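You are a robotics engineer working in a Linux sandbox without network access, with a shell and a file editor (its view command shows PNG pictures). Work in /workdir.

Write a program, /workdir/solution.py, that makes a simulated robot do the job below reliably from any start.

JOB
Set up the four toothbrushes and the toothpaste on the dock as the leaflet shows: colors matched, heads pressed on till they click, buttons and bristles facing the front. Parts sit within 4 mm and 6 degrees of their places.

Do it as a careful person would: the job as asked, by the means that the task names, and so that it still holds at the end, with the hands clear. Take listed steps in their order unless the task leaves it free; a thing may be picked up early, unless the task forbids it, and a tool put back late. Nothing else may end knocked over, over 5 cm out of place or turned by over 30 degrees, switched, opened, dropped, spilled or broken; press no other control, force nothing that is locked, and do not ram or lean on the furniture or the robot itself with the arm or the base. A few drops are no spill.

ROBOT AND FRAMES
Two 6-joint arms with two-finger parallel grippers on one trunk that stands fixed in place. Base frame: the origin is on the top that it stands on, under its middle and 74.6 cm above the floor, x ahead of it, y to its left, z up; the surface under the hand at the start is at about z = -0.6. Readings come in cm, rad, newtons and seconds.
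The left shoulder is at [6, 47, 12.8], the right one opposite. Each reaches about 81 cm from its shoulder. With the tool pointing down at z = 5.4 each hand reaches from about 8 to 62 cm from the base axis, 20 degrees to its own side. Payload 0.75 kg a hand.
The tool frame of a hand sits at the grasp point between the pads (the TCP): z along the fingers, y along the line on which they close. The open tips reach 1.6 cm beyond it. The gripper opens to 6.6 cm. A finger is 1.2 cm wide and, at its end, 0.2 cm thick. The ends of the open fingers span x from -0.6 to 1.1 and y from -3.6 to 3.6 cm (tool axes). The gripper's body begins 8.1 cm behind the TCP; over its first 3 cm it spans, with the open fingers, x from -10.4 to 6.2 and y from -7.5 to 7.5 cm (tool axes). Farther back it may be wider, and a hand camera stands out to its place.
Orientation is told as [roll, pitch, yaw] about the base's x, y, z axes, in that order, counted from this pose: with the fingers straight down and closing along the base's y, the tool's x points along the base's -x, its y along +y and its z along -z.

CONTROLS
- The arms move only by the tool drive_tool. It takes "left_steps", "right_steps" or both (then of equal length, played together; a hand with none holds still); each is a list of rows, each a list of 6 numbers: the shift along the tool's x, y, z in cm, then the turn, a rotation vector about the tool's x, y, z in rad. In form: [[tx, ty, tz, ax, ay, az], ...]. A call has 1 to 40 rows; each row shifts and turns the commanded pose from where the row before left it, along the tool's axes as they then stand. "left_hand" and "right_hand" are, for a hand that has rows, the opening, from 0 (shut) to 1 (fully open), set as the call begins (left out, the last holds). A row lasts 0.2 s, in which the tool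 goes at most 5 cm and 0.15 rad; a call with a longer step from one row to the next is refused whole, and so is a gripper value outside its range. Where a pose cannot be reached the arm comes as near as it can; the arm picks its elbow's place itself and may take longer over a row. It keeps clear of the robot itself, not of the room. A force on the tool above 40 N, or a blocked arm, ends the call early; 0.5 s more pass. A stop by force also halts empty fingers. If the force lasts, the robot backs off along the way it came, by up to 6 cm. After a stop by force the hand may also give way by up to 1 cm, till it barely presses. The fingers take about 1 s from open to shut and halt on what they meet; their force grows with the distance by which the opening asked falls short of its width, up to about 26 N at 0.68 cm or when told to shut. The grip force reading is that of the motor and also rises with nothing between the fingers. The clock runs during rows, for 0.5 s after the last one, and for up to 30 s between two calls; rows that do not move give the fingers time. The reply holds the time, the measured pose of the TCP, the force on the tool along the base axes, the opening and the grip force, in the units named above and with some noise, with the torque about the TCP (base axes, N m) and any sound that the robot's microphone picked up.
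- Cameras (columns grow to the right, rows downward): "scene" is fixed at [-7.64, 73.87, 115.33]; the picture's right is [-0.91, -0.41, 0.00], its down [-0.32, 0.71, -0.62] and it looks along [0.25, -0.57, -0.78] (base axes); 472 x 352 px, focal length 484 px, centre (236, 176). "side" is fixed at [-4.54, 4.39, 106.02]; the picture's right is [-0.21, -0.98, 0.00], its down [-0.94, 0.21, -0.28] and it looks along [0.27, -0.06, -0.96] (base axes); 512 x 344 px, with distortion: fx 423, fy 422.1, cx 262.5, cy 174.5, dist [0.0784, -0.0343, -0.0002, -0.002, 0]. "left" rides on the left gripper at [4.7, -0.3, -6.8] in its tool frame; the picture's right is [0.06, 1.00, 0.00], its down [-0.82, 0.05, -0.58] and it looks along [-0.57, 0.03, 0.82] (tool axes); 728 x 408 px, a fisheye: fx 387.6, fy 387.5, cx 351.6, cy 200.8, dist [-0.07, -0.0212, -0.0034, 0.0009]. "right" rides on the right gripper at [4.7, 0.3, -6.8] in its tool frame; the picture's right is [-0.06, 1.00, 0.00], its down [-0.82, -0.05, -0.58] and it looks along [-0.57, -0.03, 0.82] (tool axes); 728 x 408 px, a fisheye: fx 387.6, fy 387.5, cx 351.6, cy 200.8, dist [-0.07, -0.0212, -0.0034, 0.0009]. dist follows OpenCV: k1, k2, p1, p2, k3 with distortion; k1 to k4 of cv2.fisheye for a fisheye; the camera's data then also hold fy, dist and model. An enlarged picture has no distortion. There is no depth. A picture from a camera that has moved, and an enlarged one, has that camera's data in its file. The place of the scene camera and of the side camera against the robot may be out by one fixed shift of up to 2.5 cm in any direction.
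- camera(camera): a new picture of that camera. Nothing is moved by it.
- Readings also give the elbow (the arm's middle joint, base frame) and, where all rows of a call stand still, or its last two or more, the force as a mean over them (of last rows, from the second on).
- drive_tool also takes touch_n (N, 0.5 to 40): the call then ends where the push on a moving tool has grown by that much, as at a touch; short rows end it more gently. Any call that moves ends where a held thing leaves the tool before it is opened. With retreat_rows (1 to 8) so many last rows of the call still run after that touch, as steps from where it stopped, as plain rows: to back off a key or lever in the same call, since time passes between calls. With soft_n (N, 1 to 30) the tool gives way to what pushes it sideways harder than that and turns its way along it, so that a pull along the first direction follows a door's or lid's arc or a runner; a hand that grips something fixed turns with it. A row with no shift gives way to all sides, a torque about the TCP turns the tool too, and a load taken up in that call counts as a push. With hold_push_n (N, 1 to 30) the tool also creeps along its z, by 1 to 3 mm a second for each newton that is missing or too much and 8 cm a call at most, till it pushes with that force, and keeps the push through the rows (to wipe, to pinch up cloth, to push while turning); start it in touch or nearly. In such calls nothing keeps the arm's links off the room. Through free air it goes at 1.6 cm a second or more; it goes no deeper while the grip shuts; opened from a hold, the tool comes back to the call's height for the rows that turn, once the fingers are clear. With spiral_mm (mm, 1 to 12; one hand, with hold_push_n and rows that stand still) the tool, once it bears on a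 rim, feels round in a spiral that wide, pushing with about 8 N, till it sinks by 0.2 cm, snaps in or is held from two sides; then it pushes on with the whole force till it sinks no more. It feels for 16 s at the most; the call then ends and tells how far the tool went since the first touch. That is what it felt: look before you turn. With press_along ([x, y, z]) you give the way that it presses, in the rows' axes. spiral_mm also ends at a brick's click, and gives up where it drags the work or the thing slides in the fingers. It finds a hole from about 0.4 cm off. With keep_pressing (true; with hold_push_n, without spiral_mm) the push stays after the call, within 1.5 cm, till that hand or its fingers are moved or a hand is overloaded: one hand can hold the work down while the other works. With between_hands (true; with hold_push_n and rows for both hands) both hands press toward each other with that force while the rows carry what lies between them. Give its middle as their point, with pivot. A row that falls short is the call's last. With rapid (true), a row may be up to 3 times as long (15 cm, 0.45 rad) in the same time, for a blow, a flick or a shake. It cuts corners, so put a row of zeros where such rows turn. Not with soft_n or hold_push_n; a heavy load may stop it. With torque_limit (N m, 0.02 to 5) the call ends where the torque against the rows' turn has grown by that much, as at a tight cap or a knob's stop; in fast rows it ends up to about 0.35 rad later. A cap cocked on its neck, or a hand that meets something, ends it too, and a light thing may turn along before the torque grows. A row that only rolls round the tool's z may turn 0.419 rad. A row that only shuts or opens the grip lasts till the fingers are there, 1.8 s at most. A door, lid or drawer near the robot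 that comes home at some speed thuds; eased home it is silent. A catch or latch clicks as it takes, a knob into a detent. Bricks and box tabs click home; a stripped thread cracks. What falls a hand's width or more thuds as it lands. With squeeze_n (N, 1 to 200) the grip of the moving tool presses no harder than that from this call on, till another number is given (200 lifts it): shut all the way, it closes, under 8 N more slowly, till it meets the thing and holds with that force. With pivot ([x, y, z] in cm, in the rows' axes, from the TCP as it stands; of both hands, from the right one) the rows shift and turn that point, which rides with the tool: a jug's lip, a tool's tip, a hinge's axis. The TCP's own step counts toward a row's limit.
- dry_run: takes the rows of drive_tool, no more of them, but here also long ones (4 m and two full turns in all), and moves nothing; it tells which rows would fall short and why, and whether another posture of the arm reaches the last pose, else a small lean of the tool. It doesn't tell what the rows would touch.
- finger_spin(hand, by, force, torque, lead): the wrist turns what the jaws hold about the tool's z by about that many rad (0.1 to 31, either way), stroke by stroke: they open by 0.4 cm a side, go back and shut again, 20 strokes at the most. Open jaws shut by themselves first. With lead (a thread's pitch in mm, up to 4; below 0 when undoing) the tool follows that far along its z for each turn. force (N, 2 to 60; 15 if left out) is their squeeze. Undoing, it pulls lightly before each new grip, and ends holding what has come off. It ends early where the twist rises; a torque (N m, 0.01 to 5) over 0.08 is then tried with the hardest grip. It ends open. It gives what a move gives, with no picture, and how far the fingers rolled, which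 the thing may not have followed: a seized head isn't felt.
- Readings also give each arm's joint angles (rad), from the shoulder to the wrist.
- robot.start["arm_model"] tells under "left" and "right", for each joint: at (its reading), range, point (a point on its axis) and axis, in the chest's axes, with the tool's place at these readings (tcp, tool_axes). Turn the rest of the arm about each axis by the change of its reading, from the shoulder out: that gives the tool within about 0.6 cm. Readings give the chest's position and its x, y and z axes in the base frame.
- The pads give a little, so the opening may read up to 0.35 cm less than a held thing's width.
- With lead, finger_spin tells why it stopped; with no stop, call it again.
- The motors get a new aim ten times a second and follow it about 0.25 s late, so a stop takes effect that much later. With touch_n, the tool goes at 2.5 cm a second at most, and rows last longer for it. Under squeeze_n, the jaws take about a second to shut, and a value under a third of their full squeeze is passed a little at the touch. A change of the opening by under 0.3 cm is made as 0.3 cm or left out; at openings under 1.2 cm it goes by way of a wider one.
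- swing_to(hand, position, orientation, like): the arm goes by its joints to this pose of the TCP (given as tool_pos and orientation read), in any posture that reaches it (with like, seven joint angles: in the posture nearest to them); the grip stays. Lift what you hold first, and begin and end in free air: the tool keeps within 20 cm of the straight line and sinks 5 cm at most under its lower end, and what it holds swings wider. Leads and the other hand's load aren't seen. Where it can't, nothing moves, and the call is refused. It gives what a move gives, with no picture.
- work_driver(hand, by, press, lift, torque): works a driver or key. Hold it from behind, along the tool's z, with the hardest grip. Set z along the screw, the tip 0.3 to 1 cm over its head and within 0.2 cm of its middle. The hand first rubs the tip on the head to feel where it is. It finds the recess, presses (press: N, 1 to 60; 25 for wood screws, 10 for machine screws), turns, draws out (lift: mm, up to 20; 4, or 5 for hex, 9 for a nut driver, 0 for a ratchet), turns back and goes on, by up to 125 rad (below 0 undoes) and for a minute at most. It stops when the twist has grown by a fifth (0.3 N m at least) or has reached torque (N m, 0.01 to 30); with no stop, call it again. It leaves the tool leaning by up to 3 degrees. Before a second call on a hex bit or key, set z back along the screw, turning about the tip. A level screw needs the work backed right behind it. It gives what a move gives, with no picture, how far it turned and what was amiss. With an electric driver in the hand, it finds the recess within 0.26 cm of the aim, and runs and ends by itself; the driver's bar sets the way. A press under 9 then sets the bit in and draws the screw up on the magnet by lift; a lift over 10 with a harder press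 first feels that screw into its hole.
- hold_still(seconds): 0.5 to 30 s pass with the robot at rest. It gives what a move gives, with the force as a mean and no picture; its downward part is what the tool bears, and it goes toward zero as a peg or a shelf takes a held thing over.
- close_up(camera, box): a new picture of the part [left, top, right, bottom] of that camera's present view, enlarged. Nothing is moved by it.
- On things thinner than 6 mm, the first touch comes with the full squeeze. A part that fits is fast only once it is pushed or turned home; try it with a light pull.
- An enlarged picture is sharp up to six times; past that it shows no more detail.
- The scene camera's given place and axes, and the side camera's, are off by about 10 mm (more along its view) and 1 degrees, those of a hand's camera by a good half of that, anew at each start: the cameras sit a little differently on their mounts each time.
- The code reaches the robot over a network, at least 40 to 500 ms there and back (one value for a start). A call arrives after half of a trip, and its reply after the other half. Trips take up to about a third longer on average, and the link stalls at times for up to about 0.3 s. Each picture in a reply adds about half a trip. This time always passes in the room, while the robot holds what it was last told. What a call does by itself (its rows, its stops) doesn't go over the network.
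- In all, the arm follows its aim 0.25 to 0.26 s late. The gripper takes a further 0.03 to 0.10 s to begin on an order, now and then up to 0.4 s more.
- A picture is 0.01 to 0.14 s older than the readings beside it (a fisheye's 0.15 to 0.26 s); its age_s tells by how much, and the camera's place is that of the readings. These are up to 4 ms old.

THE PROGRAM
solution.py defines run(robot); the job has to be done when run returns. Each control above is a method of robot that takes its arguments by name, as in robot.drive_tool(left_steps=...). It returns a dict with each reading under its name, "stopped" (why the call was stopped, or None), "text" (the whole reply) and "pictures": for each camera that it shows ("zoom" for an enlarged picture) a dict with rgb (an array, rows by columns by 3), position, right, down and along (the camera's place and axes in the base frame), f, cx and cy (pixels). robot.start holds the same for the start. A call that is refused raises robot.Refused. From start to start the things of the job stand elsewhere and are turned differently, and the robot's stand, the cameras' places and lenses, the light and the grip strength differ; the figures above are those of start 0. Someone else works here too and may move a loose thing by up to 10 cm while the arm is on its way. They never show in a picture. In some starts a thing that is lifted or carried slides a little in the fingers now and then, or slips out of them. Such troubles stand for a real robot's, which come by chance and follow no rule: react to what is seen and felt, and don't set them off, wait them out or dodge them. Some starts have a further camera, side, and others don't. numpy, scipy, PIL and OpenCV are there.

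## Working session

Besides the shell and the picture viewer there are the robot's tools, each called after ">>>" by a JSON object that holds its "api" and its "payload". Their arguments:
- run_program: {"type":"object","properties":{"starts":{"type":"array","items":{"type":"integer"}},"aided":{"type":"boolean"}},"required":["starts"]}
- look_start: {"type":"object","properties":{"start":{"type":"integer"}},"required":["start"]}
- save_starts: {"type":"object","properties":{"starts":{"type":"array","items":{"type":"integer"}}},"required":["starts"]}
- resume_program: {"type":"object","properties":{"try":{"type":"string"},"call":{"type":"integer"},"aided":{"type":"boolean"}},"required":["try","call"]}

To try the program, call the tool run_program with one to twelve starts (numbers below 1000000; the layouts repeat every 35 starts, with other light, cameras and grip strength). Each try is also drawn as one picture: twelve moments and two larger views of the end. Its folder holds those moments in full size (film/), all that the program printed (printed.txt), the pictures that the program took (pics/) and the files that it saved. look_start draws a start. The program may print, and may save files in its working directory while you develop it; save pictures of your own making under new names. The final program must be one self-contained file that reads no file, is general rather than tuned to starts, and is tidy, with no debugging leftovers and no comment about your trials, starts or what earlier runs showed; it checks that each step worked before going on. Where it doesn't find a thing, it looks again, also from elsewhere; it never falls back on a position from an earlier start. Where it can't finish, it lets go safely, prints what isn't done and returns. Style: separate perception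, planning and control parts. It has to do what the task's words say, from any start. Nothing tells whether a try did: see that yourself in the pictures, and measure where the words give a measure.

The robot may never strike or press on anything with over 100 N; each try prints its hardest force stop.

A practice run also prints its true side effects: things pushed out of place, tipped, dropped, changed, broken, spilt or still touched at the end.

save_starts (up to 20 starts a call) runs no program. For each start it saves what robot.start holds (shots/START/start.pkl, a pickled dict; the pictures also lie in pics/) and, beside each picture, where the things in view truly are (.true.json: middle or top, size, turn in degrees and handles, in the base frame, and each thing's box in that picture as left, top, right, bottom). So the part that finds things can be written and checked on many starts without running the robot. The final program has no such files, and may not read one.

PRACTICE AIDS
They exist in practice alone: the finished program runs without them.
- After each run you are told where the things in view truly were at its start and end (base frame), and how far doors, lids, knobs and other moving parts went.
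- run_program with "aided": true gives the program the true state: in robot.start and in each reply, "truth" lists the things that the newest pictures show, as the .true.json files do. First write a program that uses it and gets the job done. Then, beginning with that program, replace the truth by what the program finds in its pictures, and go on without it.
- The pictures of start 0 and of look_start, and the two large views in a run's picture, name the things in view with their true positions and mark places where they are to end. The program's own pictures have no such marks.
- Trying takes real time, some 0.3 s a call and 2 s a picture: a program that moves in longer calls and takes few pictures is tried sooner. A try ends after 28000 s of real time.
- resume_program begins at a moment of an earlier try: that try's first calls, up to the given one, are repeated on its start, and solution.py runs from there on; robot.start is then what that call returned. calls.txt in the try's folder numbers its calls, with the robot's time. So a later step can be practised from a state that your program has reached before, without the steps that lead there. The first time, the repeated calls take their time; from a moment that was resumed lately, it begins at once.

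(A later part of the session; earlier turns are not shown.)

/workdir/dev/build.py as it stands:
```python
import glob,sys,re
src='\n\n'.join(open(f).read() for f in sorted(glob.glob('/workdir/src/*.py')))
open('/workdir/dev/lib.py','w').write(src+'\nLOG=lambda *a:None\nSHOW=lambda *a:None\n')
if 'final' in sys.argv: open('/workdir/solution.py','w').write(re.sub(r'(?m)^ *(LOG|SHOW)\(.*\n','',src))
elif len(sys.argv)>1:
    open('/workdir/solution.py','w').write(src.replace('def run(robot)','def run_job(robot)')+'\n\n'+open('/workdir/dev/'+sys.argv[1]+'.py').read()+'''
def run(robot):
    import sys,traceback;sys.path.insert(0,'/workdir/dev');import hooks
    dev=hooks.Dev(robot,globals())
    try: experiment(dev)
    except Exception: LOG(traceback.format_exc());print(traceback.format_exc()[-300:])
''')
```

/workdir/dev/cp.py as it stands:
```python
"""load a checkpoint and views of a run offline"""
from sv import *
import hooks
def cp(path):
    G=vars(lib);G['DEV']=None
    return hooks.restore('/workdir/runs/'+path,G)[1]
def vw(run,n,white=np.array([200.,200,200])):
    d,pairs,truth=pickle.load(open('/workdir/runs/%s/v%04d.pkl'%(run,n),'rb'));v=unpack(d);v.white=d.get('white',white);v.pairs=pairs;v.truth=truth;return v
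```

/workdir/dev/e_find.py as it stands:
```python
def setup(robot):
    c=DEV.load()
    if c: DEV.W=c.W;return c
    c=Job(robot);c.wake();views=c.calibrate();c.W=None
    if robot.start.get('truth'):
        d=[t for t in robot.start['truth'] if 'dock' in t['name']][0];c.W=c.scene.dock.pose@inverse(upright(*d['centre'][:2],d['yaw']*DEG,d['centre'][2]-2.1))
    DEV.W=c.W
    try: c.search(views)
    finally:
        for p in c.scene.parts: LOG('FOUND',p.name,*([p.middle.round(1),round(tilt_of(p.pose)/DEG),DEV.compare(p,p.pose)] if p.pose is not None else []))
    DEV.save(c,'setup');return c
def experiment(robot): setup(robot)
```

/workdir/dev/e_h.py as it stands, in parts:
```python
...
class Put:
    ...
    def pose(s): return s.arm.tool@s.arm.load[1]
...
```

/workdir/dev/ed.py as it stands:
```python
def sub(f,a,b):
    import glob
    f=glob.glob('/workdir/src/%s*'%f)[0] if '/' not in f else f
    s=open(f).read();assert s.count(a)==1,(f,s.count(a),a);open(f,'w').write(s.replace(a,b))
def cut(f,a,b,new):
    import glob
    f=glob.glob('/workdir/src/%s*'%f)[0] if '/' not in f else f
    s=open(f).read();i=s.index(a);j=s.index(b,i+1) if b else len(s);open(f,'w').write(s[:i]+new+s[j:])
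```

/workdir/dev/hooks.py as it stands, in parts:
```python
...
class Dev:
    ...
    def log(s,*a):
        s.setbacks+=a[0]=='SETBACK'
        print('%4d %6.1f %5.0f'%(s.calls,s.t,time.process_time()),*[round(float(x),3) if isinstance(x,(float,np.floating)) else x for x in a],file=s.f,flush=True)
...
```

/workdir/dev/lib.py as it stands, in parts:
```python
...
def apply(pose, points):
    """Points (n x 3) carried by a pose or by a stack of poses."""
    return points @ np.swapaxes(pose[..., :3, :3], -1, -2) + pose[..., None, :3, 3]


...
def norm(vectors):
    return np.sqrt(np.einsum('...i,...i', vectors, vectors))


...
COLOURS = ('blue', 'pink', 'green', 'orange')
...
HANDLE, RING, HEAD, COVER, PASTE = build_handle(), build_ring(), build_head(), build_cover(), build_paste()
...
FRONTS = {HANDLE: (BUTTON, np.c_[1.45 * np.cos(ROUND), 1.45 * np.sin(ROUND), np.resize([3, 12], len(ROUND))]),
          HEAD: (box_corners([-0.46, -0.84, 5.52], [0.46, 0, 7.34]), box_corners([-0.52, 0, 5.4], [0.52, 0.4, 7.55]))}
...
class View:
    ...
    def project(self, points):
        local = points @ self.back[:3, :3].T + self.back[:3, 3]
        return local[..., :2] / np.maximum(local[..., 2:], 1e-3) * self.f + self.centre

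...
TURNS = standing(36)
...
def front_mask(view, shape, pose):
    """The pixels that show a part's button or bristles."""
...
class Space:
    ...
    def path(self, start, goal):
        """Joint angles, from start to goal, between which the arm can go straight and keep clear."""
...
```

View /workdir/view/a.png

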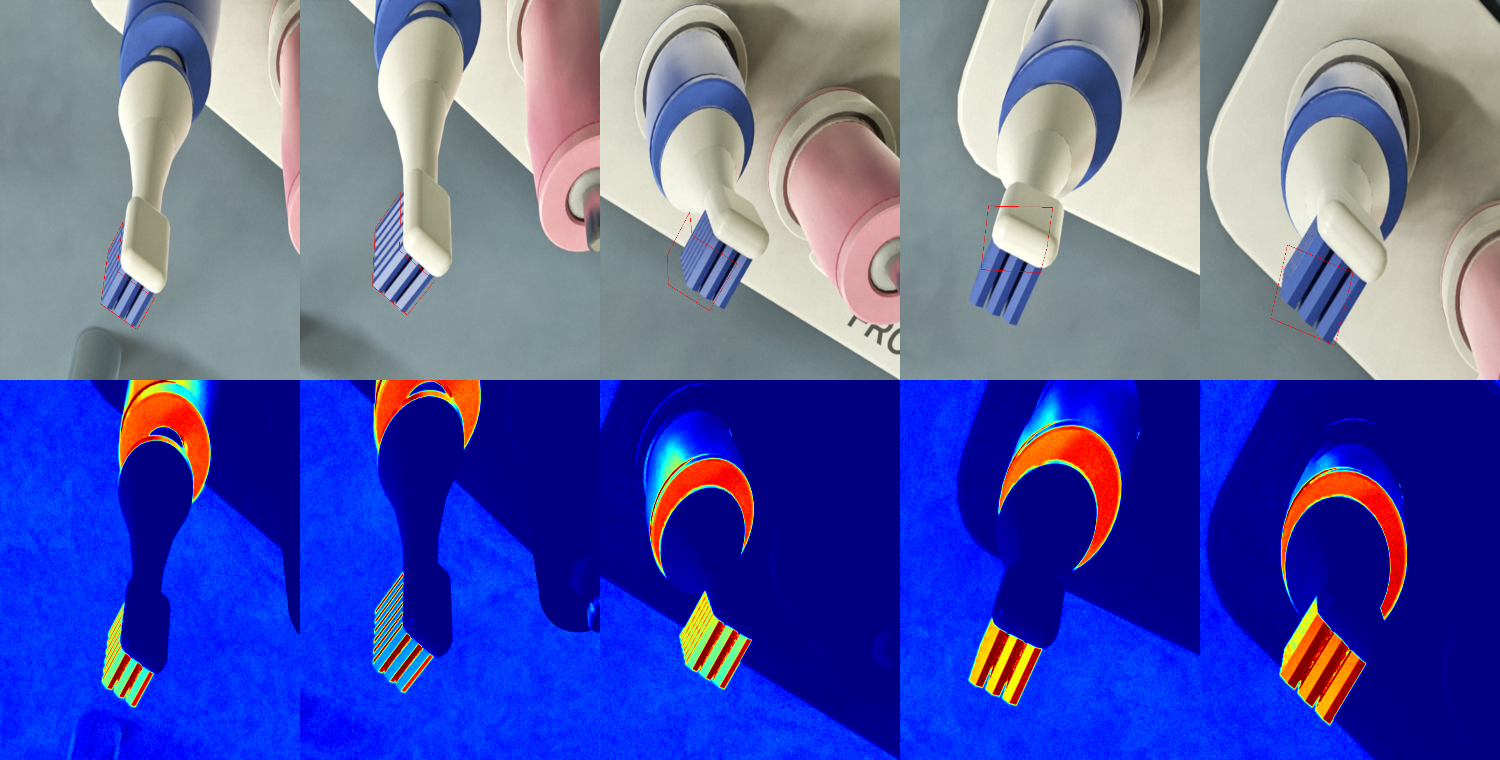

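```bash
cd /workdir/dev && cat > /tmp/t2.py <<'E'
import sys; sys.path.insert(0,'/workdir/dev')
from cp import *
import re,glob,os,collections
def ev(view,colour,pose,ths):
    cue=view.cue(colour)
    masks=[front_mask(view,HEAD,t) for t in pose@TURNS]
    pixel=norm(apply(pose,FRONTS[HEAD][0]).mean(0)-view.eye)/view.f
    out=[]
    for th in ths:
        odds=np.clip(4*(cue-th),-1,1)
        out.append(np.array([cv2.mean(odds,m)[0]*cv2.countNonZero(m) for m in masks])*pixel**2)
    return out
ths=(0.6,0.5,0.45,0.4,0.35)
res=[]
for d in sorted(glob.glob('/workdir/runs/0[45]*_start*/log.txt')):
    run=d.split('/')[-2];L=open(d).read().splitlines()
    for a,b in zip(L,L[1:]):
        m=re.match(r'\s*(\d+) .*refit (\w+) head .*tilt ([\d.]+) \| T.*dyaw (-?[\d.]+)',a)
        if m and ' front ' in b and os.path.exists('/workdir/runs/%s/v%04d.pkl'%(run,int(m[1]))):
            try: v=vw(run,int(m[1]))
            except Exception as e: continue
            res.append((run,int(m[1]),m[2],float(m[3]),float(m[4]),ev(v,m[2],v.pairs[0][1],ths)))
pickle.dump(res,open('/tmp/ev.pkl','wb'))
print(len(res))
for lying in (0,1):
  for colour in COLOURS:
    for i,th in enumerate(ths):
        c=collections.Counter()
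        for run,n,col,tilt,dyaw,E in res:
            if col!=colour or (tilt>50)!=lying: continue
            e=E[i];best=np.argmax(e+0.01*sum(np.roll(e,k) for k in range(-8,9)))
            ok=abs((best*10-dyaw+180)%360-180)<25
            c['found ok' if e[best]>.25 and ok else 'FOUND BAD' if e[best]>.25 else 'none']+=1
        if c: print(lying,colour,th,dict(c))
E
timeout 550 python3 /tmp/t2.py
```

```text
388
0 blue 0.6 {'found ok': 175, 'FOUND BAD': 8, 'none': 22}
0 blue 0.5 {'found ok': 182, 'FOUND BAD': 8, 'none': 15}
0 blue 0.45 {'found ok': 186, 'FOUND BAD': 10, 'none': 9}
0 blue 0.4 {'found ok': 187, 'FOUND BAD': 11, 'none': 7}
0 blue 0.35 {'found ok': 191, 'FOUND BAD': 11, 'none': 3}
0 pink 0.6 {'found ok': 181, 'FOUND BAD': 1, 'none': 1}
0 pink 0.5 {'found ok': 181, 'FOUND BAD': 1, 'none': 1}
0 pink 0.45 {'found ok': 181, 'FOUND BAD': 1, 'none': 1}
0 pink 0.4 {'found ok': 181, 'FOUND BAD': 1, 'none': 1}
0 pink 0.35 {'found ok': 181, 'FOUND BAD': 1, 'none': 1}
```

```bash
cd /workdir/dev && cat > /tmp/t3.py <<'E'
exec(open('/tmp/t2.py').read().split('ths=(')[0])
ths=(0.6,0.5,0.45)
res=[]
for d in sorted(glob.glob('/workdir/runs/0[345]*_start*/log.txt')):
    run=d.split('/')[-2];L=open(d).read().splitlines()
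    for a,b in zip(L,L[1:]):
        m=re.match(r'\s*(\d+) .*refit (\w+) head .*tilt ([\d.]+)',a.split('|')[0])
        if m and ' front ' in b and os.path.exists('/workdir/runs/%s/v%04d.pkl'%(run,int(m[1]))):
            try: v=vw(run,int(m[1]))
            except Exception as e: continue
            res.append((run,int(m[1]),m[2],float(m[3]),ev(v,m[2],v.pairs[0][1],ths)))
print(len(res))
B=lambda e:np.argmax(e+0.01*sum(np.roll(e,k) for k in range(-8,9)))
odd=[]
for lying in (0,1):
  for colour in COLOURS:
    for i in (1,2):
        c=collections.Counter()
        for run,n,col,tilt,E in res:
            if col!=colour or (tilt>50)!=lying: continue
            b0,b=B(E[0]),B(E[i]);f0,f=E[0][b0]>.25,E[i][b]>.25
            k='same' if f0 and abs((b-b0+18)%36-18)<=2 else 'DIFFER' if f0 else 'new' if f else 'none'
            c[k]+=1
            if i==2 and k in('DIFFER','new'): odd.append((run,n,b0,b,k))
        if c: print(lying,colour,ths[i],dict(c))
tiles=[]
for run,n,b0,b,k in odd[-48:]:
    v=vw(run,n);a=v.rgb.copy()
    for bb,col in ((b0,(255,0,0)),(b,(0,255,0))):
        cs,_=cv2.findContours(front_mask(v,HEAD,v.pairs[0][1]@TURNS[bb]),cv2.RETR_LIST,cv2.CHAIN_APPROX_NONE);cv2.drawContours(a,cs,-1,col,2)
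    c=v.project(apply(v.pairs[0][1],np.array([[0,0,6.2]])))[0];r=int(2.5*v.f/norm(v.eye-v.pairs[0][1][:3,3])*1.2)
    t=cv2.resize(cv2.getRectSubPix(a,(2*r,2*r),tuple(map(float,c))),(170,170));cv2.putText(t,k,(2,12),0,.45,(255,255,0));tiles.append(t)
while len(tiles)%8: tiles.append(0*tiles[0])
cv2.imwrite('/workdir/view/a.png',np.vstack([np.hstack(tiles[i:i+8]) for i in range(0,len(tiles),8)])[...,::-1])
E
timeout 570 python3 /tmp/t3.py
```

```text
1175
0 blue 0.5 {'same': 231, 'none': 16, 'new': 9, 'DIFFER': 4}
0 blue 0.45 {'same': 229, 'none': 10, 'new': 15, 'DIFFER': 6}
0 pink 0.5 {'none': 4, 'same': 276}
0 pink 0.45 {'none': 4, 'same': 276}
0 green 0.5 {'same': 221, 'none': 5, 'new': 1}
0 green 0.45 {'same': 221, 'none': 4, 'new': 2}
0 orange 0.5 {'same': 181, 'new': 12, 'none': 13, 'DIFFER': 1}
0 orange 0.45 {'same': 181, 'new': 15, 'none': 10, 'DIFFER': 1}
1 blue 0.5 {'none': 3, 'same': 42, 'new': 1}
1 blue 0.45 {'none': 3, 'same': 42, 'new': 1}
1 pink 0.5 {'same': 76, 'none': 3, 'new': 1, 'DIFFER': 1}
1 pink 0.45 {'same': 76, 'none': 3, 'new': 1, 'DIFFER': 1}
1 green 0.5 {'same': 43, 'none': 2, 'new': 1}
1 green 0.45 {'same': 43, 'none': 2, 'new': 1}
1 orange 0.5 {'same': 22, 'new': 1, 'none': 4, 'DIFFER': 1}
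1 orange 0.45 {'same': 21, 'new': 3, 'none': 2, 'DIFFER': 2}
```

View /workdir/view/a.png

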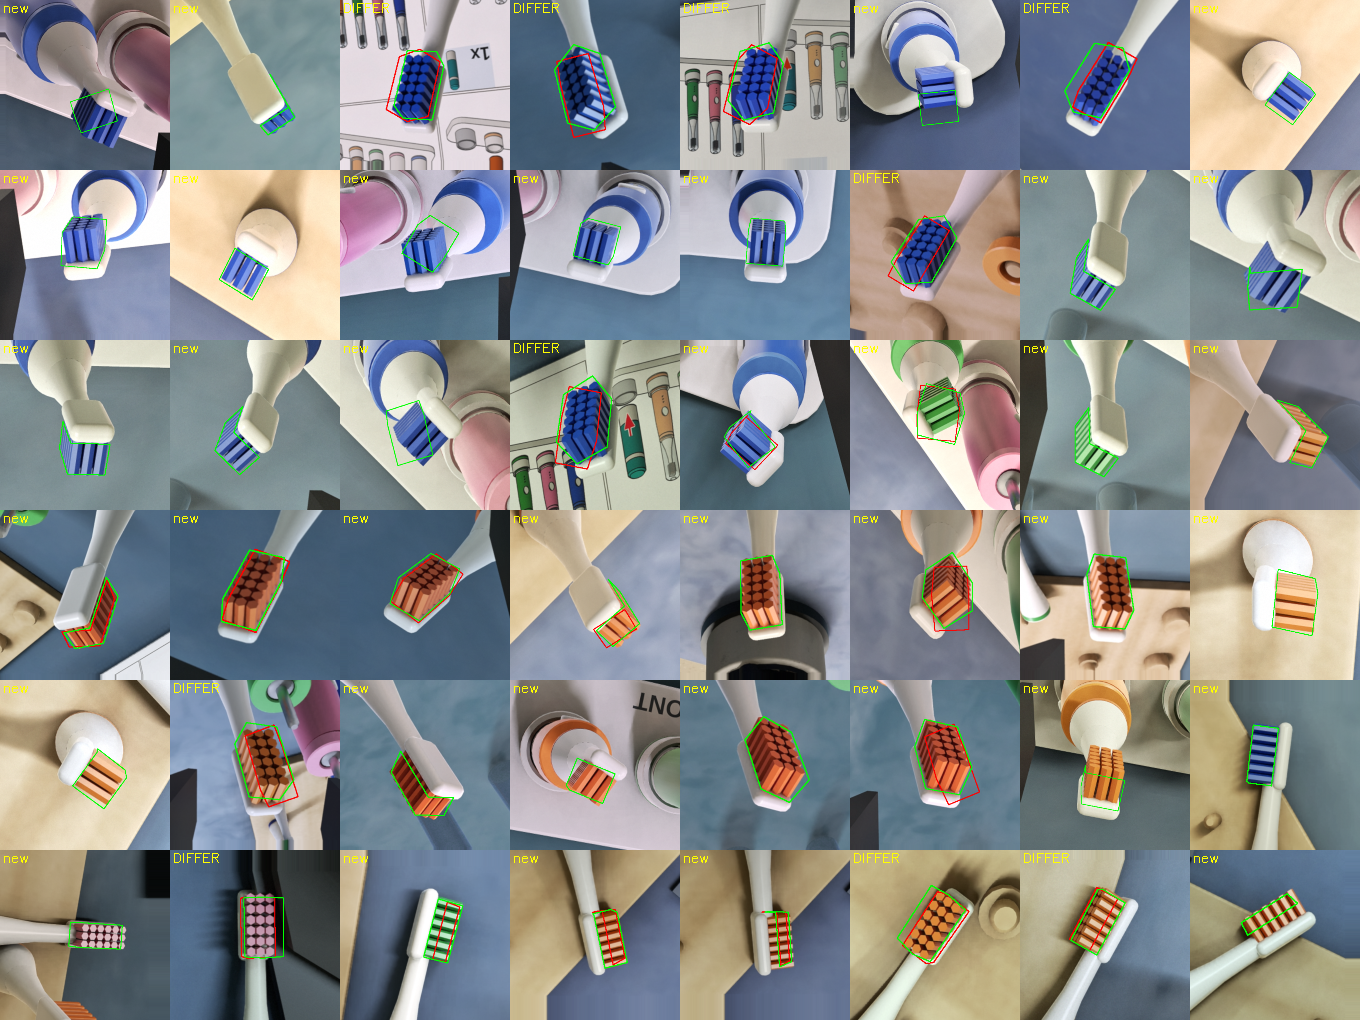

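```bash
cd /workdir && PYTHONPATH=dev python3 - <<'E'
from ed import sub,cut
sub('38','4 * (cue - 0.6) if shape is HEAD','4 * (cue - 0.5) if shape is HEAD')
E
python3 dev/build.py && timeout 500 python3 dev/mock.py '046_start32' 2>&1 | tail -12; python3 dev/build.py e_phys3; cat dev/e_step.py | head -40
```

```text
blue: button +0 deg, bristles +0 deg, clicked
pink: button +0 deg, bristles +0 deg, clicked
green: button +0 deg, bristles -0 deg, clicked
orange: button +0 deg, bristles +0 deg, clicked
All parts are in their places.
046_start32 sim 894 cpu 23 {'PICK': 19, 'TWIST': 5, 'SETBACK': 0} {'handle': 0.6, 'ring': 4.0, 'head': 3.7, 'cover': 3.8, 'toothpaste': 0.3} []
exec(open('/workdir/dev/e_find.py').read())
def experiment(robot):
    c=setup(robot)
    n=eval(open('/workdir/dev/steps.txt').read())
    if n==5: c.do_all();c.withdraw();LOG('END',[p.name for p in c.scene.parts if not p.done]);print('END')
    else:
        for i in n: c.do_step(c.scene.steps[i])
```

>>> {"api": "run_program", "payload": {"starts": [120,19,124,113], "aided": true}}

```text
start 120: the program ran to its end; ended at 2570 s after 1430 calls; force stops 0; side effects: none; picture: runs/053_start120/film.png
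truly, at the start (base frame, cm): charging dock middle [25.3, 7.0, 1.2], turned 28.0 degrees; toothbrush handle middle [7.1, 33.5, 6.6], turned -100.0 degrees; marker ring middle [34.9, -23.7, 0.8], turned -79.0 degrees; head cover middle [14.6, -17.8, 3.3], turned -3.0 degrees; toothbrush handle middle [11.8, 26.1, 6.6], turned -49.0 degrees; marker ring middle [32.8, -12.9, 0.8], turned -79.0 degrees; head cover middle [11.0, -23.6, 3.3], turned -78.0 degrees; toothbrush handle middle [19.9, 47.7, 6.6], turned -111.0 degrees; marker ring middle [36.0, -29.1, 0.8], turned -79.0 degrees; head cover middle [48.2, -24.1, 3.3], turned 69.0 degrees; toothbrush handle middle [30.7, 29.0, 6.6], turned -45.0 degrees; marker ring middle [33.9, -18.3, 0.8], turned -79.0 degrees; head cover middle [36.6, -37.3, 3.3], turned 135.0 degrees; toothpaste dispenser middle [23.3, 25.3, 6.2], turned 42.0 degrees; brush head middle [28.5, -19.3, 3.7], turned -79.0 degrees; brush head middle [30.6, -30.1, 3.7], turned -79.0 degrees
truly, at the end (base frame, cm): charging dock middle [25.3, 7.0, 1.2], turned 28.0 degrees; toothbrush handle middle [14.2, 1.2, 8.0], turned 28.0 degrees; marker ring middle [14.2, 1.2, 13.0], turned -103.0 degrees; head cover middle [14.2, 1.2, 17.6], turned -54.0 degrees; toothbrush handle middle [19.5, 4.0, 8.0], turned 29.0 degrees; marker ring middle [19.5, 4.0, 13.0], turned -105.0 degrees; head cover middle [19.5, 4.1, 17.6], turned -175.0 degrees; toothbrush handle middle [24.8, 6.8, 8.0], turned 29.0 degrees; marker ring middle [24.8, 6.8, 13.0], turned 129.0 degrees; head cover middle [24.8, 6.9, 17.6], turned 12.0 degrees; toothbrush handle middle [30.1, 9.6, 8.0], turned 27.0 degrees; marker ring middle [30.2, 9.6, 13.0], turned -179.0 degrees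; head cover middle [30.0, 9.7, 17.6], turned 137.0 degrees; toothpaste dispenser middle [36.0, 12.8, 7.6], turned 60.0 degrees; brush head middle [14.2, 1.2, 17.2], turned 29.0 degrees; brush head middle [19.5, 4.0, 17.2], turned 32.0 degrees
Trying anew: no posture serves
blue: button +1 deg, bristles +1 deg, clicked
pink: button +1 deg, bristles +3 deg, clicked
green: button +1 deg, bristles +1 deg, clicked
orange: button -0 deg, bristles -0 deg, clicked
All parts are in their places.
  return _methods._mean(a, axis=axis, dtype=dtype,
  ret = ret.dtype.type(ret / rcount)
blue: button +1 deg, bristles +1 deg, clicked
pink: button +1 deg, bristles +3 deg, clicked
green: button +1 deg, bristles +1 deg, clicked
orange: button -0 deg, bristles -0 deg, clicked
All parts are in their places.

start 19: the program ran to its end; ended at 2543 s after 1520 calls; force stops 0; side effects: none; picture: runs/053_start19/film.png
truly, at the start (base frame, cm): charging dock middle [38.7, -3.8, 1.5], turned -90.0 degrees; toothbrush handle middle [28.7, 27.6, 6.9], turned -91.0 degrees; marker ring middle [35.3, -37.3, 1.1], turned -91.0 degrees; head cover middle [28.3, -51.7, 3.6], turned -155.0 degrees; toothbrush handle middle [22.3, 11.9, 6.9], turned -127.0 degrees; marker ring middle [35.5, -26.3, 1.1], turned -91.0 degrees; head cover middle [16.6, -35.2, 3.6], turned -45.0 degrees; toothbrush handle middle [29.9, 33.9, 6.9], turned -52.0 degrees; marker ring middle [35.2, -42.8, 1.1], turned -91.0 degrees; head cover middle [17.2, -10.4, 3.6], turned 162.0 degrees; toothbrush handle middle [31.9, 19.6, 6.9], turned -61.0 degrees; marker ring middle [35.4, -31.8, 1.1], turned -91.0 degrees; head cover middle [43.7, -50.4, 3.6], turned 77.0 degrees; toothpaste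 dispenser middle [52.1, 27.9, 6.5], turned 137.0 degrees; brush head middle [28.7, -30.3, 0.9], turned 179.0 degrees; brush head middle [29.7, -42.7, 4.0], turned -91.0 degrees
truly, at the end (base frame, cm): charging dock middle [38.7, -3.9, 1.5], turned -90.0 degrees; toothbrush handle middle [38.7, 8.7, 8.3], turned -90.0 degrees; marker ring middle [38.7, 8.6, 13.3], turned 148.0 degrees; head cover middle [38.8, -9.3, 17.9], turned -28.0 degrees; toothbrush handle middle [38.7, 2.6, 8.3], turned -91.0 degrees; marker ring middle [38.7, 2.7, 13.3], turned -142.0 degrees; head cover middle [38.7, 2.6, 17.9], turned -177.0 degrees; toothbrush handle middle [38.8, -3.4, 8.3], turned -89.0 degrees; marker ring middle [38.8, -3.3, 13.3], turned 169.0 degrees; head cover middle [38.7, 8.7, 17.9], turned -99.0 degrees; toothbrush handle middle [38.8, -9.4, 8.3], turned -88.0 degrees; marker ring middle [38.7, -9.4, 13.3], turned -30.0 degrees; head cover middle [38.8, -3.3, 17.9], turned 44.0 degrees; toothpaste dispenser middle [38.9, -16.0, 7.9], turned 37.0 degrees; brush head middle [38.7, 8.7, 17.5], turned -92.0 degrees; brush head middle [38.7, 2.6, 17.5], turned -91.0 degrees
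blue: button -2 deg, bristles -4 deg, clicked
pink: button -1 deg, bristles -1 deg, clicked
green: button -0 deg, bristles +1 deg, clicked
orange: button +0 deg, bristles -0 deg, clicked
All parts are in their places.
blue: button -2 deg, bristles -4 deg, clicked
pink: button -2 deg, bristles -2 deg, clicked
green: button -1 deg, bristles +1 deg, clicked
orange: button +0 deg, bristles -0 deg, clicked
All parts are in their places.

start 124: the program ran to its end; ended at 2374 s after 1436 calls; force stops 0; side effects: none; picture: runs/053_start124/film.png
truly, at the start (base frame, cm): charging dock middle [38.7, -3.8, 1.5], turned -90.0 degrees; toothbrush handle middle [28.7, 27.6, 6.9], turned -91.0 degrees; marker ring middle [35.3, -37.3, 1.1], turned -91.0 degrees; head cover middle [28.3, -51.7, 3.6], turned -155.0 degrees; toothbrush handle middle [22.3, 11.9, 6.9], turned -127.0 degrees; marker ring middle [35.5, -26.3, 1.1], turned -91.0 degrees; head cover middle [16.6, -35.2, 3.6], turned -45.0 degrees; toothbrush handle middle [29.9, 33.9, 6.9], turned -52.0 degrees; marker ring middle [35.2, -42.8, 1.1], turned -91.0 degrees; head cover middle [17.2, -10.4, 3.6], turned 162.0 degrees; toothbrush handle middle [31.9, 19.6, 6.9], turned -61.0 degrees; marker ring middle [35.4, -31.8, 1.1], turned -91.0 degrees; head cover middle [43.7, -50.4, 3.6], turned 77.0 degrees; toothpaste dispenser middle [52.1, 27.9, 6.5], turned 137.0 degrees; brush head middle [28.7, -30.3, 0.9], turned 179.0 degrees; brush head middle [29.7, -42.7, 4.0], turned -91.0 degrees
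truly, at the end (base frame, cm): charging dock middle [38.7, -3.8, 1.5], turned -90.0 degrees; toothbrush handle middle [38.6, 8.6, 8.3], turned -90.0 degrees; marker ring middle [38.7, 8.6, 13.3], turned 41.0 degrees; head cover middle [38.8, -3.4, 17.9], turned 136.0 degrees; toothbrush handle middle [38.7, 2.7, 8.3], turned -87.0 degrees; marker ring middle [38.6, 2.7, 13.3], turned -129.0 degrees; head cover middle [38.8, 2.6, 17.9], turned 136.0 degrees; toothbrush handle middle [38.7, -3.3, 8.3], turned -90.0 degrees; marker ring middle [38.7, -3.4, 13.3], turned 143.0 degrees; head cover middle [38.6, 8.6, 17.9], turned -55.0 degrees; toothbrush handle middle [38.8, -9.3, 8.3], turned -88.0 degrees; marker ring middle [38.8, -9.3, 13.3], turned -20.0 degrees; head cover middle [38.8, -9.4, 17.9], turned -12.0 degrees; toothpaste dispenser middle [38.8, -16.0, 7.9], turned 51.0 degrees; brush head middle [38.6, 8.6, 17.5], turned -90.0 degrees; brush head middle [38.7, 2.7, 17.5], turned -89.0 degrees
blue: button -1 deg, bristles -1 deg, clicked
pink: button +0 deg, bristles -1 deg, clicked
green: button -2 deg, bristles -2 deg, clicked
orange: button +1 deg, bristles +1 deg, clicked
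All parts are in their places.
  return _methods._mean(a, axis=axis, dtype=dtype,
  ret = ret.dtype.type(ret / rcount)
blue: button -0 deg, bristles -1 deg, clicked
pink: button +2 deg, bristles +1 deg, clicked
green: button -2 deg, bristles -1 deg, clicked
orange: button +1 deg, bristles +1 deg, clicked
All parts are in their places.

start 113: the program ran to its end; ended at 3194 s after 1672 calls; force stops 0; side effects: none; picture: runs/053_start113/film.png
truly, at the start (base frame, cm): charging dock middle [18.9, 11.2, 1.2], turned 109.0 degrees; toothbrush handle middle [0.2, 30.0, 6.6], turned -100.0 degrees; marker ring middle [34.3, -22.3, 0.9], turned -80.0 degrees; head cover middle [10.1, -0.1, 3.3], turned 1.0 degrees; toothbrush handle middle [2.4, 19.4, 6.6], turned -40.0 degrees; marker ring middle [32.5, -11.4, 0.9], turned -80.0 degrees; head cover middle [40.4, -24.5, 4.1], turned -173.0 degrees; toothbrush handle middle [14.8, 32.5, 6.6], turned -66.0 degrees; marker ring middle [35.2, -27.7, 0.9], turned -80.0 degrees; head cover middle [21.1, -25.8, 3.3], turned -158.0 degrees; toothbrush handle middle [6.7, 32.2, 6.6], turned -67.0 degrees; marker ring middle [33.4, -16.9, 0.9], turned -80.0 degrees; head cover middle [33.1, 1.4, 3.3], turned -145.0 degrees; toothpaste dispenser middle [4.8, 13.8, 6.2], turned -86.0 degrees; brush head middle [28.0, -17.8, 3.7], turned -80.0 degrees; brush head middle [21.2, -31.8, -0.1], turned 46.0 degrees
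truly, at the end (base frame, cm): charging dock middle [18.9, 11.2, 1.2], turned 109.0 degrees; toothbrush handle middle [22.8, -0.6, 8.0], turned 111.0 degrees; marker ring middle [22.9, -0.6, 13.1], turned 40.0 degrees; head cover middle [22.9, -0.6, 17.6], turned 6.0 degrees; toothbrush handle middle [20.9, 5.0, 8.0], turned 108.0 degrees; marker ring middle [20.9, 5.0, 13.1], turned -109.0 degrees; head cover middle [19.0, 10.7, 17.6], turned -9.0 degrees; toothbrush handle middle [19.1, 10.7, 8.0], turned 109.0 degrees; marker ring middle [19.1, 10.7, 13.1], turned -72.0 degrees; head cover middle [17.1, 16.5, 17.6], turned -147.0 degrees; toothbrush handle middle [17.1, 16.5, 8.0], turned 110.0 degrees; marker ring middle [17.2, 16.5, 13.1], turned -121.0 degrees; head cover middle [20.8, 5.0, 17.6], turned -58.0 degrees; toothpaste dispenser middle [15.0, 22.8, 7.6], turned -108.0 degrees; brush head middle [22.8, -0.6, 17.3], turned 111.0 degrees; brush head middle [20.9, 5.0, 17.2], turned 108.0 degrees
Trying anew: no clear path
blue: button +2 deg, bristles +3 deg, clicked
pink: button +1 deg, bristles +0 deg, clicked
green: button +0 deg, bristles -0 deg, clicked
orange: button +1 deg, bristles +0 deg, clicked
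All parts are in their places.
blue: button +2 deg, bristles +3 deg, clicked
pink: button +0 deg, bristles -0 deg, clicked
green: button +1 deg, bristles +1 deg, clicked
orange: button +1 deg, bristles -1 deg, clicked
All parts are in their places.
```

```bash
cd /workdir && cat dev/e_phys3.py; python3 dev/covlog.py 053 | cut -c1-200 | tail -70; grep -n "\.mean(\|np.mean(\|np.median(" src/30_fit.py src/35_search.py src/37_detect.py src/10_shapes.py src/70_control.py | cut -c1-170
```

```text
exec(open('/workdir/dev/e_find.py').read())
def tr(c,key,near):
    T=[t for t in DEV.truth if key in t['name'] and norm((apply(c.W,np.array([t['centre']]))[0]-near)[:2])<2.5]
    return T[0] if T else None
def state(c,arm,h):
    arm.look(around(h.corners,6));m=h.goal[:3,3]
    a,b,d=tr(c,'handle',m),tr(c,'brush head',m),tr(c,'dock',c.scene.dock.middle)
    return [t and (t['yaw'],t['centre']) for t in (a,b,d)]
def height(c,arm,cover):
    arm.look(around(apply(cover.goal,COVER.corners),1));t=tr(c,'cover',cover.goal[:3,3])
    return t and (round(float(apply(c.W,np.array([t['centre']]))[0][2]-cover.goal[2,3]-COVER.height/2),2),t['tilt'])


def experiment(robot):
    c=setup(robot)
    c.do_all();c.report()
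    for k in range(12):
        cover=c.scene.steps[3][k%4];cover.tries=0;cover.done=False
        with suppress(Setback): c.put(*c.pick(cover))
        cover.tries=1;c.do_step([cover])
    c.do_all();c.withdraw();LOG('END',[p.name for p in c.scene.parts if not p.done]);c.report()
053_start113  -42/0 -20/21 0/21 -1/23. | 2/0 -0/1. | 111/1 2/0 -0/-0. | 1/1 1/0. | 
   [198:lear path] P(0.7)S45_ P P_ P_ P_____ P_ P_ P?_ P_ P(0.6)S45_ P???????(0.5)S78_ P_ P_ P_ P???(0.6)S79_ P?_ P_____
053_start120  0/-0 0/-0. | 68/1 19/-17 -0/-18 -0/-18. | 1/1 1/2. | -2/1 0/1. | 0/1. | 
   [713:osture serves] P(0.6)S45_ P_ P(0.6)S26_ P_____ P_ P_ P_ P_ P_ P_ P_ P_ P_ P_ P_ P(0.7)S45_____
053_start124  -34/-0 -1/-0 -0/0. | 3/-1 -1/-1. | 1/-2 1/-2. | -3/1 0/0. | 
    P_ P(0.8)S70_ P_ P_____ P_ P P(0.7)S79_ P_ P_ P_ P(0.6)S29_ P_ P_ P(0.5)S45_ P(0.6)S80(0.7)S79?(0.7) P_ P_ P_____
053_start19  -51/-0 -5/4 2/4 -2/6. | 1/-1 0/-2. | 8/2 -2/1 -5/5. 2/4. | 1/-0 -0/-0. | 
    P_ P(0.8)S70?_ P_ P_____ P(0.6)S45_ P_ P(0.6)S72_ P(0.7)S46_ P_ P_ P(0.6)S79(0.6)S79(0.3)S29_ P(0.6)S44_ P_ P(1.3)S29_ P_ P_____
src/30_fit.py:69:    views = [view.coarsened(shape.detail * norm(view.eye - apply(pose, shape.marks[:, :3]).mean(0))) for view in views]
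src/30_fit.py:88:        width = min(0.6 * scale * np.median(norm(motion)), 25)
src/35_search.py:62:            total[index, near] += (np.clip(4 * (values[:2].min(0) - values[2:].max(0)), 0, 1) * seen).mean(0)
src/35_search.py:63:            shown[index, near] += seen.mean(0)
src/35_search.py:79:    return ((edges.real * (dx * dx - dy * dy) + edges.imag * 2 * dx * dy) / (dx * dx + dy * dy + 1e-9)).mean(0)
src/37_detect.py:5:        return seen.mean() ** 2 * view.f / norm(points.mean(0) - view.eye)
src/37_detect.py:61:    return any((other.distance(apply(inverse(place), points), 1) < 0.15).mean() > 0.3 for other, place in solids)
src/37_detect.py:69:    tint = np.median(view.tints(view.pixels_at(points)), 0)
src/10_shapes.py:95:        return shift(-np.r_[apply(pose, self.bounds).mean(0)[:2], apply(pose, self.hull)[:, 2].min()]) @ pose
```

```bash
cd /workdir && cat dev/covlog.py; sed -n 55,92p src/30_fit.py; sed -n 75,130p src/37_detect.py
```

```text
import glob,re,sys
for f in sorted(glob.glob('/workdir/runs/%s_*/log.txt'%sys.argv[1])):
    o='';h=''
    for l in open(f):
        if m:=re.search(r'on seat clear cover \S+ \S+ \(array\(\[([^\]]*)\]',l): z=float(m[1].split(',')[2]);o+='_' if z<.25 else '(%.1f)'%z
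        elif 'on seat clear' in l: o+='?'
        elif m:=re.search(r'SHAKE.*pitch (\d+)',l): o+='S'+m[1]
        elif 'PICK clear' in l: o+=' P'
        elif 'SETBACK' in l: o+='[%s:%s]'%(l[:4].strip(),l[30:].strip())
        elif 'Error' in l: o+=l
        elif m:=re.search(r'  skew (\S+) handle (\S+) (\w+).* z (\S+)',l): h+=' %.0f/%.0f%s%s'%(float(m[1]),float(m[2]),'' if m[3]=='True' else '?','.' if float(m[4])<.3 else '')
        elif re.search('DONE .* head',l): h+=' |'
    print(f.split('/')[3],h,'\n  ',o)
        gaps = offsets - (steps @ motion.T).astype(np.float32)[..., None]
        shares = strengths * np.exp(gaps * gaps * np.float32(-0.5 / sigma ** 2))
        match = shares.max(2)
        shares *= (weights * trust / (shares.sum(2) + 0.25))[..., None] / sigma
        information = (shares.sum(2) @ squares).reshape(-1, 6, 6) + np.eye(6)
        steps = np.linalg.solve(information, ((shares * offsets).sum(2) @ motion + pull)[..., None])[..., 0]
    best = np.argmax(match @ weights / weights.sum() - 0.004 * ((steps - pull) ** 2).sum(1))
    return steps[best], information[best], match[best] @ weights / weights.sum()


def fit_shape(views, shape, pose, cov, screens=(), tries=40):
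    """Fit a shape to the edges in the views, near a pose with the given covariance.

    `screens` lists (shape, pose) of things that may hide it."""
    views = [view.coarsened(shape.detail * norm(view.eye - apply(pose, shape.marks[:, :3]).mean(0))) for view in views]
    values, vectors = np.linalg.eigh(cov)
    root = vectors * np.sqrt(np.maximum(values, 1e-12))
    scatter = np.random.default_rng(0).normal(size=(tries, 6)) * 1.2
    scatter[0] = 0
    gone = np.zeros(6)
    for scale, count in ((1, tries), (0.25, max(1, tries // 4)), (0, 1)):
        found, shown = [], 0
        for view in views:
            samples, share = visible_edges(view, shape, pose, screens)
            if len(samples) >= 8:
                pixels, normals, motion = edge_motion(view, pose, samples)
                motion = motion @ root
                reach = int(np.clip(2.8 * scale * np.percentile(norm(motion), 80), 6, 110))
                found.append((motion, *view.edges_across(pixels, normals, reach), samples[:, 6]))
                shown = max(shown, share)
        if not found:
            return Fit(pose, cov, 0.0, 0.0)
        motion, offsets, strengths, weights = (np.concatenate(column) for column in zip(*found))
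        width = min(0.6 * scale * np.median(norm(motion)), 25)
        step, information, score = align(motion, offsets, strengths, weights, -gone, scale * scatter[:count], width)
        pose = pose @ from_twist(root @ step)
        gone += step
    return Fit(pose, root @ np.linalg.inv(information) @ root.T, score, shown)
def surfaced(shape, pose, eye):
    """A part's pose, drawn toward the eye till its side is out of the table."""
    middle = (pose @ up(shape.height / 2))[:3, 3]
    sunk = max(shape.radius(shape.height / 2) * np.sin(tilt_of(pose)) - middle[2], 0)
    return shift((eye - middle) * sunk / (eye - middle)[2]) @ pose


def fit_again(view, thing, screens, slack, rise=0.12):
    """Fit a thing near where it is known to be; it may be off by `slack` to the sides and by `rise` in height."""
    def fit_from(pose, pivot, more, turns):
        cov = spread(pose, shift(pivot), [slack, slack, rise + more], turns)
        return fit_shape([view], thing.shape, pose, cov, screens)

    if tilt_of(thing.pose) > 20 * DEG:
        more = 0 if thing.shape is COVER else 0.08
        return fit_from(surfaced(thing.shape, thing.pose, view.eye), thing.middle, more, 0.05)
    foot = thing.pose[:3, 3]
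    erect = shift(foot) @ turn(2, yaw_of(thing.pose))
    if thing.support is None:
        poses = erect @ standing(2 if thing.shape is TRAY else 1)  # the tray looks nearly the same both ways round
        fits = [fit_from(pose, foot, 0, [0.003, 0.003, slack / 15]) for pose in poses]
        return fits[-1] if fits[-1].score > fits[0].score + 0.02 else fits[0]
    fit = fit_from(erect, foot, 0, [0.03 if thing.shape is RING else 0.012] * 2 + [1e-4])
    leaning = fit if fit.score > 0.8 else fit_from(thing.pose, foot, 0.28, [0.08, 0.08, 1e-4])
    return leaning if leaning.score > fit.score + 0.1 else fit


def fit_in_hand(view, shape, tool, in_hand, screens):
    """Fit a held part where it was in the hand; only a clearly better fit shows that it has slid or swung."""
    pinch = tool @ shift(PINCH)

    def fit_from(pose, slack, model=shape):
        cov = spread(pose, pinch, [slack, 0.05, slack], [0.02, 0.3 * slack, 0.02])
        return fit_shape([view], model, pose, cov, screens)

    def merit(fit):
        pinched = shape.distance(apply(inverse(fit.pose) @ tool, PINCH[None]), 1)[0] < 0.6
        return fit.score * (pinched and fit.shown > max(0.6 * unmoved.shown, 0.2))

    best = unmoved = fit_from(tool @ in_hand, 0.12)
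    if unmoved.score < 0.75:
        moved = max((fit_from(pinch @ turn(1, swing) @ shift(-PINCH) @ in_hand @ up(slide * shape.height), 0.35)
                     for slide in (0.07, 0, -0.07, -0.14, -0.21) for swing in (-0.5, -0.25, 0, 0.25, 0.5)), key=merit)
        best = moved if merit(moved) > max(unmoved.score + 0.12, 0.58) else unmoved
    if shape is COVER:  # its inner edges can pass for its outline, unless they are fitted too
        fits = [fit_from(pose, 0.2, COVER_FROM_CLOSE) for pose in (tool @ in_hand, best.pose, best.pose @ up(-0.4))]
        best.pose = max(fits, key=lambda fit: fit.score * fit.shown ** 0.5).pose
    return best


def fit_on_seat(view, part, screens):
    """Fit a part on its seat, where it may have stuck on its way down."""
    poses = part.goal @ shift(on_axis([0, 0.6, 1.3, 2]))
    fits = [fit_shape([view], part.shape, pose, spread(pose, pose, [0.1, 0.1, 0.25], [0.015, 0.015, 1e-4]), screens)
            for pose in poses]
    return max(fits, key=lambda fit: fit.score)
```

```bash
cd /workdir && sed -n 56,74p src/37_detect.py; sed -n 1,45p src/30_fit.py; grep -n -B2 "on seat clear cover 0" runs/053_start113/log.txt | grep -B2 False | cut -c1-200 | head -60
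```

```text
def overlaps(shape, pose, solids):
    """Whether a part in this pose would stand inside one of the solids."""
    points = apply(pose, on_axis(np.linspace(0.2, 0.8, 5) * shape.height))
    return any((other.distance(apply(inverse(place), points), 1) < 0.15).mean() > 0.3 for other, place in solids)


def colour_of(view, shape, pose):
    """The colour that a part wears, or 'clear' if it shows none."""
    eye = apply(inverse(pose), view.eye[None])[0]
    angles = np.arctan2(eye[1], eye[0]) + np.linspace(-0.8, 0.8, 9)
    points = apply(pose @ turn(2, angles), np.insert(np.linspace(*BANDS[shape], 5), 1, 0, 1)).reshape(-1, 3)
    tint = np.median(view.tints(view.pixels_at(points)), 0)
    if norm(tint) < (0.45 if shape is COVER else 0.15):
        return 'clear'
    return max(COLOURS + ('teal',), key=lambda colour: tint @ unit(np.array(TINTS[colour])))


class Fit:
    """Where a shape was found: pose, its covariance, the share of its edges that were seen (score),
    and the share that could be seen at all (shown)."""

    def __init__(self, pose, cov, score, shown):
        self.pose, self.cov, self.score, self.shown = pose, cov, score, shown

    def good(self, shown):
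        return self.score > 0.55 and self.shown > shown


NO_FIT = Fit(None, None, 0.0, 0.0)


def hidden(eye, points, screens):
    """Which points lie behind one of the screens, given as (shape, pose)."""
    result = np.zeros(len(points), bool)
    for shape, pose in screens:
        local = apply(inverse(pose), np.vstack([eye, points]))
        if (local.min(0) < shape.bounds[1]).all() and (local.max(0) > shape.bounds[0]).all():
            result |= shape.hides(local[0], local[1:], 0.03)
    return result


def visible_edges(view, shape, pose, screens):
    """Edge samples of a shape that a view can show, and the share that they are of its outline."""
    samples = shape.outline(apply(inverse(pose), view.eye[None])[0])
    points = apply(pose, samples[:, :3])
    seen = view.shows(points)
    if seen.any():
        seen[seen] = ~hidden(view.eye, points[seen], screens)
    return samples[seen], samples[seen, 6].sum() / (samples[:, 6].sum() + 1e-9)


def edge_motion(view, pose, samples):
    """Pixels and picture normals of edge samples, and how a twist of the pose moves them along these."""
    relative = view.back @ pose
    points = apply(relative, samples[:, :3])
    tangents = samples[:, 3:6] @ relative[:3, :3].T
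    flat = points[:, :2] / points[:, 2:]
    along = unit(tangents[:, :2] - flat * tangents[:, 2:])
    normals = np.stack([-along[:, 1], along[:, 0]], 1)
    pull = (np.c_[normals, -(normals * flat).sum(1)] * view.f / points[:, 2:]) @ relative[:3, :3]
    return flat * view.f + view.centre, normals, np.c_[pull, np.cross(samples[:, :3], pull)]

1377- 998 1752.7   134     short left 1 [ 7 -8  6 -7  0  5] [-1 -1  1  1 -1  1] [ 0.01  0.22 -0.04]
1378-1000 1753.9   134   seat 0.193 0.402 [0.311 0.169 0.191] tilt 0.3 eye [-5.613 17.866 12.694]
1379:1000 1753.9   134   on seat clear cover 0.0 0.0 False elev 24
--
1542-1122 1948.0   147     short right 1 [-1 -1  2  5  2 -2] [ 1  1 -1  1 -1 -1] [-0.07 -0.05 -0.04]
1543-1123 1948.0   147   seat 0.313 0.448 [-0.07  -0.028 -0.036] tilt 0.3 eye [  6.375 -19.229  14.153]
1544:1123 1948.0   147   on seat clear cover 0.0 0.0 False elev 26
--
1549-1129 1968.2   148     short right 1 [ -4  -4   3  10   2 -10] [ 1  1 -1  1 -1 -1] [-0.03 -0.11  0.11]
1550-1130 1968.2   148   seat 0.303 0.445 [-0.087 -0.043  0.011] tilt 0.4 eye [  5.763 -17.185  15.537]
1551:1130 1968.2   148   on seat clear cover 0.0 0.0 False elev 32
--
1571-1160 2052.3   173     short right 1 [ -4   3   0   8   0 -11] [ 1  1  1  1 -1 -1] [ 0.08  0.03 -0.08]
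1572-1161 2052.3   173   seat 0.334 0.503 [-0.122 -0.007 -0.022] tilt 0.4 eye [  5.431 -18.151  13.905]
1573:1161 2052.3   173   on seat clear cover 0.0 0.0 False elev 27
--
1593-1191 2149.2   198     short right 1 [ 2  0  1 10  2 -8] [ 1  1  1  1 -1 -1] [-0.19  0.1   0.12]
1594-1192 2149.2   198   seat 0.333 0.503 [-0.052 -0.02  -0.007] tilt 0.3 eye [  7.032 -20.79   11.065]
1595:1192 2149.2   198   on seat clear cover 0.0 0.0 False elev 17
--
1616-1223 2237.2   219     short right 1 [ 1 -1 -1  7  1 -7] [-1  1  1  1 -1 -1] [-0.15  0.06  0.11]
1617-1224 2237.2   219   seat 0.457 0.537 [-0.037  0.121 -0.083] tilt 0.2 eye [  5.337 -20.63   12.936]
1618:1224 2237.2   219   on seat clear cover 0.0 0.0 False elev 22
--
1647-1263 2337.7   244     short right 1 [ 1  0  1  4  2 -2] [ 1  1 -1  1 -1 -1] [-0.12  0.02  0.02]
1648-1264 2337.7   244   seat 0.355 0.442 [-0.146  0.137 -0.082] tilt 0.3 eye [  7.529 -19.963  12.928]
1649:1264 2337.7   244   on seat clear cover 0.0 0.0 False elev 22
--
1671-1296 2444.6   268     short right 1 [-2  2  4  3  8  2] [ 1  1 -1  1 -1 -1] [-0.11 -0.15 -0.22]
1672-1297 2444.6   268   seat 0.294 0.487 [-0.178  0.006  0.017] tilt 0.2 eye [  6.836 -20.345  13.283]
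1673:1297 2444.6   268   on seat clear cover 0.0 0.0 False elev 23
--
1908-1488 2813.7   310     short right 1 [ 1 -1 -4  0  1  2] [ 1  1 -1  1 -1 -1] [-0.    0.05  0.14]
1909-1489 2813.7   310   seat 0.255 0.473 [-0.112  0.101 -0.095] tilt 0.5 eye [  6.815 -19.863  12.885]
1910:1489 2813.7   310   on seat clear cover 0.0 0.0 False elev 22
--
1913-1492 2820.1   311     short right 1 [-2  1  1  4  2  3] [-1 -1  1  1 -1  1] [ 0.02 -0.03  0.01]
1914-1493 2820.1   311   seat 0.338 0.518 [-0.089  0.157 -0.034] tilt 0.2 eye [  5.672 -19.23   13.257]
1915:1493 2820.1   311   on seat clear cover 0.0 0.0 False elev 24
--
1936-1525 2915.0   337     short right 1 [-4 -3  1  9  1 -8] [-1 -1  1  1 -1 -1] [ 0.05 -0.06  0.14]
1937-1526 2915.0   337   seat 0.332 0.506 [0.067 0.01  0.038] tilt 0.2 eye [  4.991 -16.673  12.869]
1938:1526 2915.0   337   on seat clear cover 0.0 0.0 False elev 27
--
2021-1607 3094.6   362     short left 1 [ 20 -11   8 -17  10  26] [-1  1  1 -1 -1  1] [ 0.06  0.37 -0.07]
2022-1609 3095.8   362   seat 0.317 0.492 [-0.07  0.19  0.16] tilt 0.3 eye [-6.303 17.012 10.683]
2023:1609 3095.8   362   on seat clear cover 0.0 0.0 False elev 20
```

```bash
cd /workdir/dev && cat > /tmp/t1.py <<'E'
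import sys; sys.path.insert(0,'/workdir/dev')
from cp import *
import glob
tiles=[]
for n in (1000,1123,1130,1192,1489,1609):
    v=vw('053_start113',n)
    f=glob.glob('/workdir/runs/053_start113/v%04d_hold*.jpg'%n)
    b=cv2.imread(f[0])[...,::-1]
    t=np.vstack([cv2.resize(x,(270,460)) for x in (v.rgb,b)]);tiles.append(t)
cv2.imwrite('/workdir/view/a.png',np.hstack(tiles)[...,::-1])
E
python3 /tmp/t1.py; sed -n 100,126p ../src/15_models.py; grep -h -B1 "on seat clear cover" ../runs/05[123]_*/log.txt | grep " seat 0" | awk '{print int($5*20)/20}' | sort | uniq -c
```

```text
    for x, y, r in ((4.1, 2.7, 5.8), (1.1, 3, 6.35), (-1.85, 3.3, 6.9)):
        for side in (1, -1):
            shape.lathe([(-9, r), (-4.85, r)], 999, at=(x, side * y))
    return shape


def build_fingertips():
    """The open fingers' edges that their camera sees, in the tool's frame."""
    edge = np.array([[1.592, 4.259, -1.282], [0.767, 3.521, 1.718], [0.767, 3.342, 1.718], [-0.137, 3.281, 1.551],
                     [-1.265, 3.608, -1.449]])
    return Shape('fingertips').line(edge, 0.1).line(edge * [1, -1, 1], 0.1)


FINGERTIPS = build_fingertips()
DOCK, TRAY, LEAFLET = build_dock(), build_tray(), build_leaflet()
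HANDLE, RING, HEAD, COVER, PASTE = build_handle(), build_ring(), build_head(), build_cover(), build_paste()
ROUND = np.linspace(0, 2 * np.pi, 40, endpoint=False)
BUTTON = np.c_[0.55 * np.cos(ROUND), np.full(len(ROUND), -1.53), 7.96 + 0.94 * np.sin(ROUND)]
HANDLE_WITH_BUTTON = build_handle().loop(BUTTON, 1.5)
COVER_FROM_CLOSE = build_cover_from_close()
# The patch that tells a part's front, and the piece that hides it from behind, as corners of convex bodies.
FRONTS = {HANDLE: (BUTTON, np.c_[1.45 * np.cos(ROUND), 1.45 * np.sin(ROUND), np.resize([3, 12], len(ROUND))]),
          HEAD: (box_corners([-0.46, -0.84, 5.52], [0.46, 0, 7.34]), box_corners([-0.52, 0, 5.4], [0.52, 0.4, 7.55]))}
# What shows beneath a part as it is put on: a shape in its support's frame, and the heights over its seat that matter.
SEATS = {HANDLE: DOCK, PASTE: DOCK, RING: build_shaft(), HEAD: build_shaft().mount(RING, HANDLE_SHOULDER),
         COVER: Shape('brush').mount(RING, HANDLE_SHOULDER).mount(HEAD, HANDLE_SHOULDER + RING_HEIGHT)}
MOUTHS = {HANDLE: [2.8], PASTE: [2.8], RING: [0.8, 1.5], HEAD: [0.3, 1.5], COVER: [2, 6]}
      1 0.1
      1 0.15
      2 0.2
      6 0.25
     11 0.3
      4 0.35
      3 0.4
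      4 0.45
      1 0.5
     15 0.55
     48 0.6
     90 0.65
     96 0.7
     61 0.75
     26 0.8
     10 0.85
      1 0.9
```

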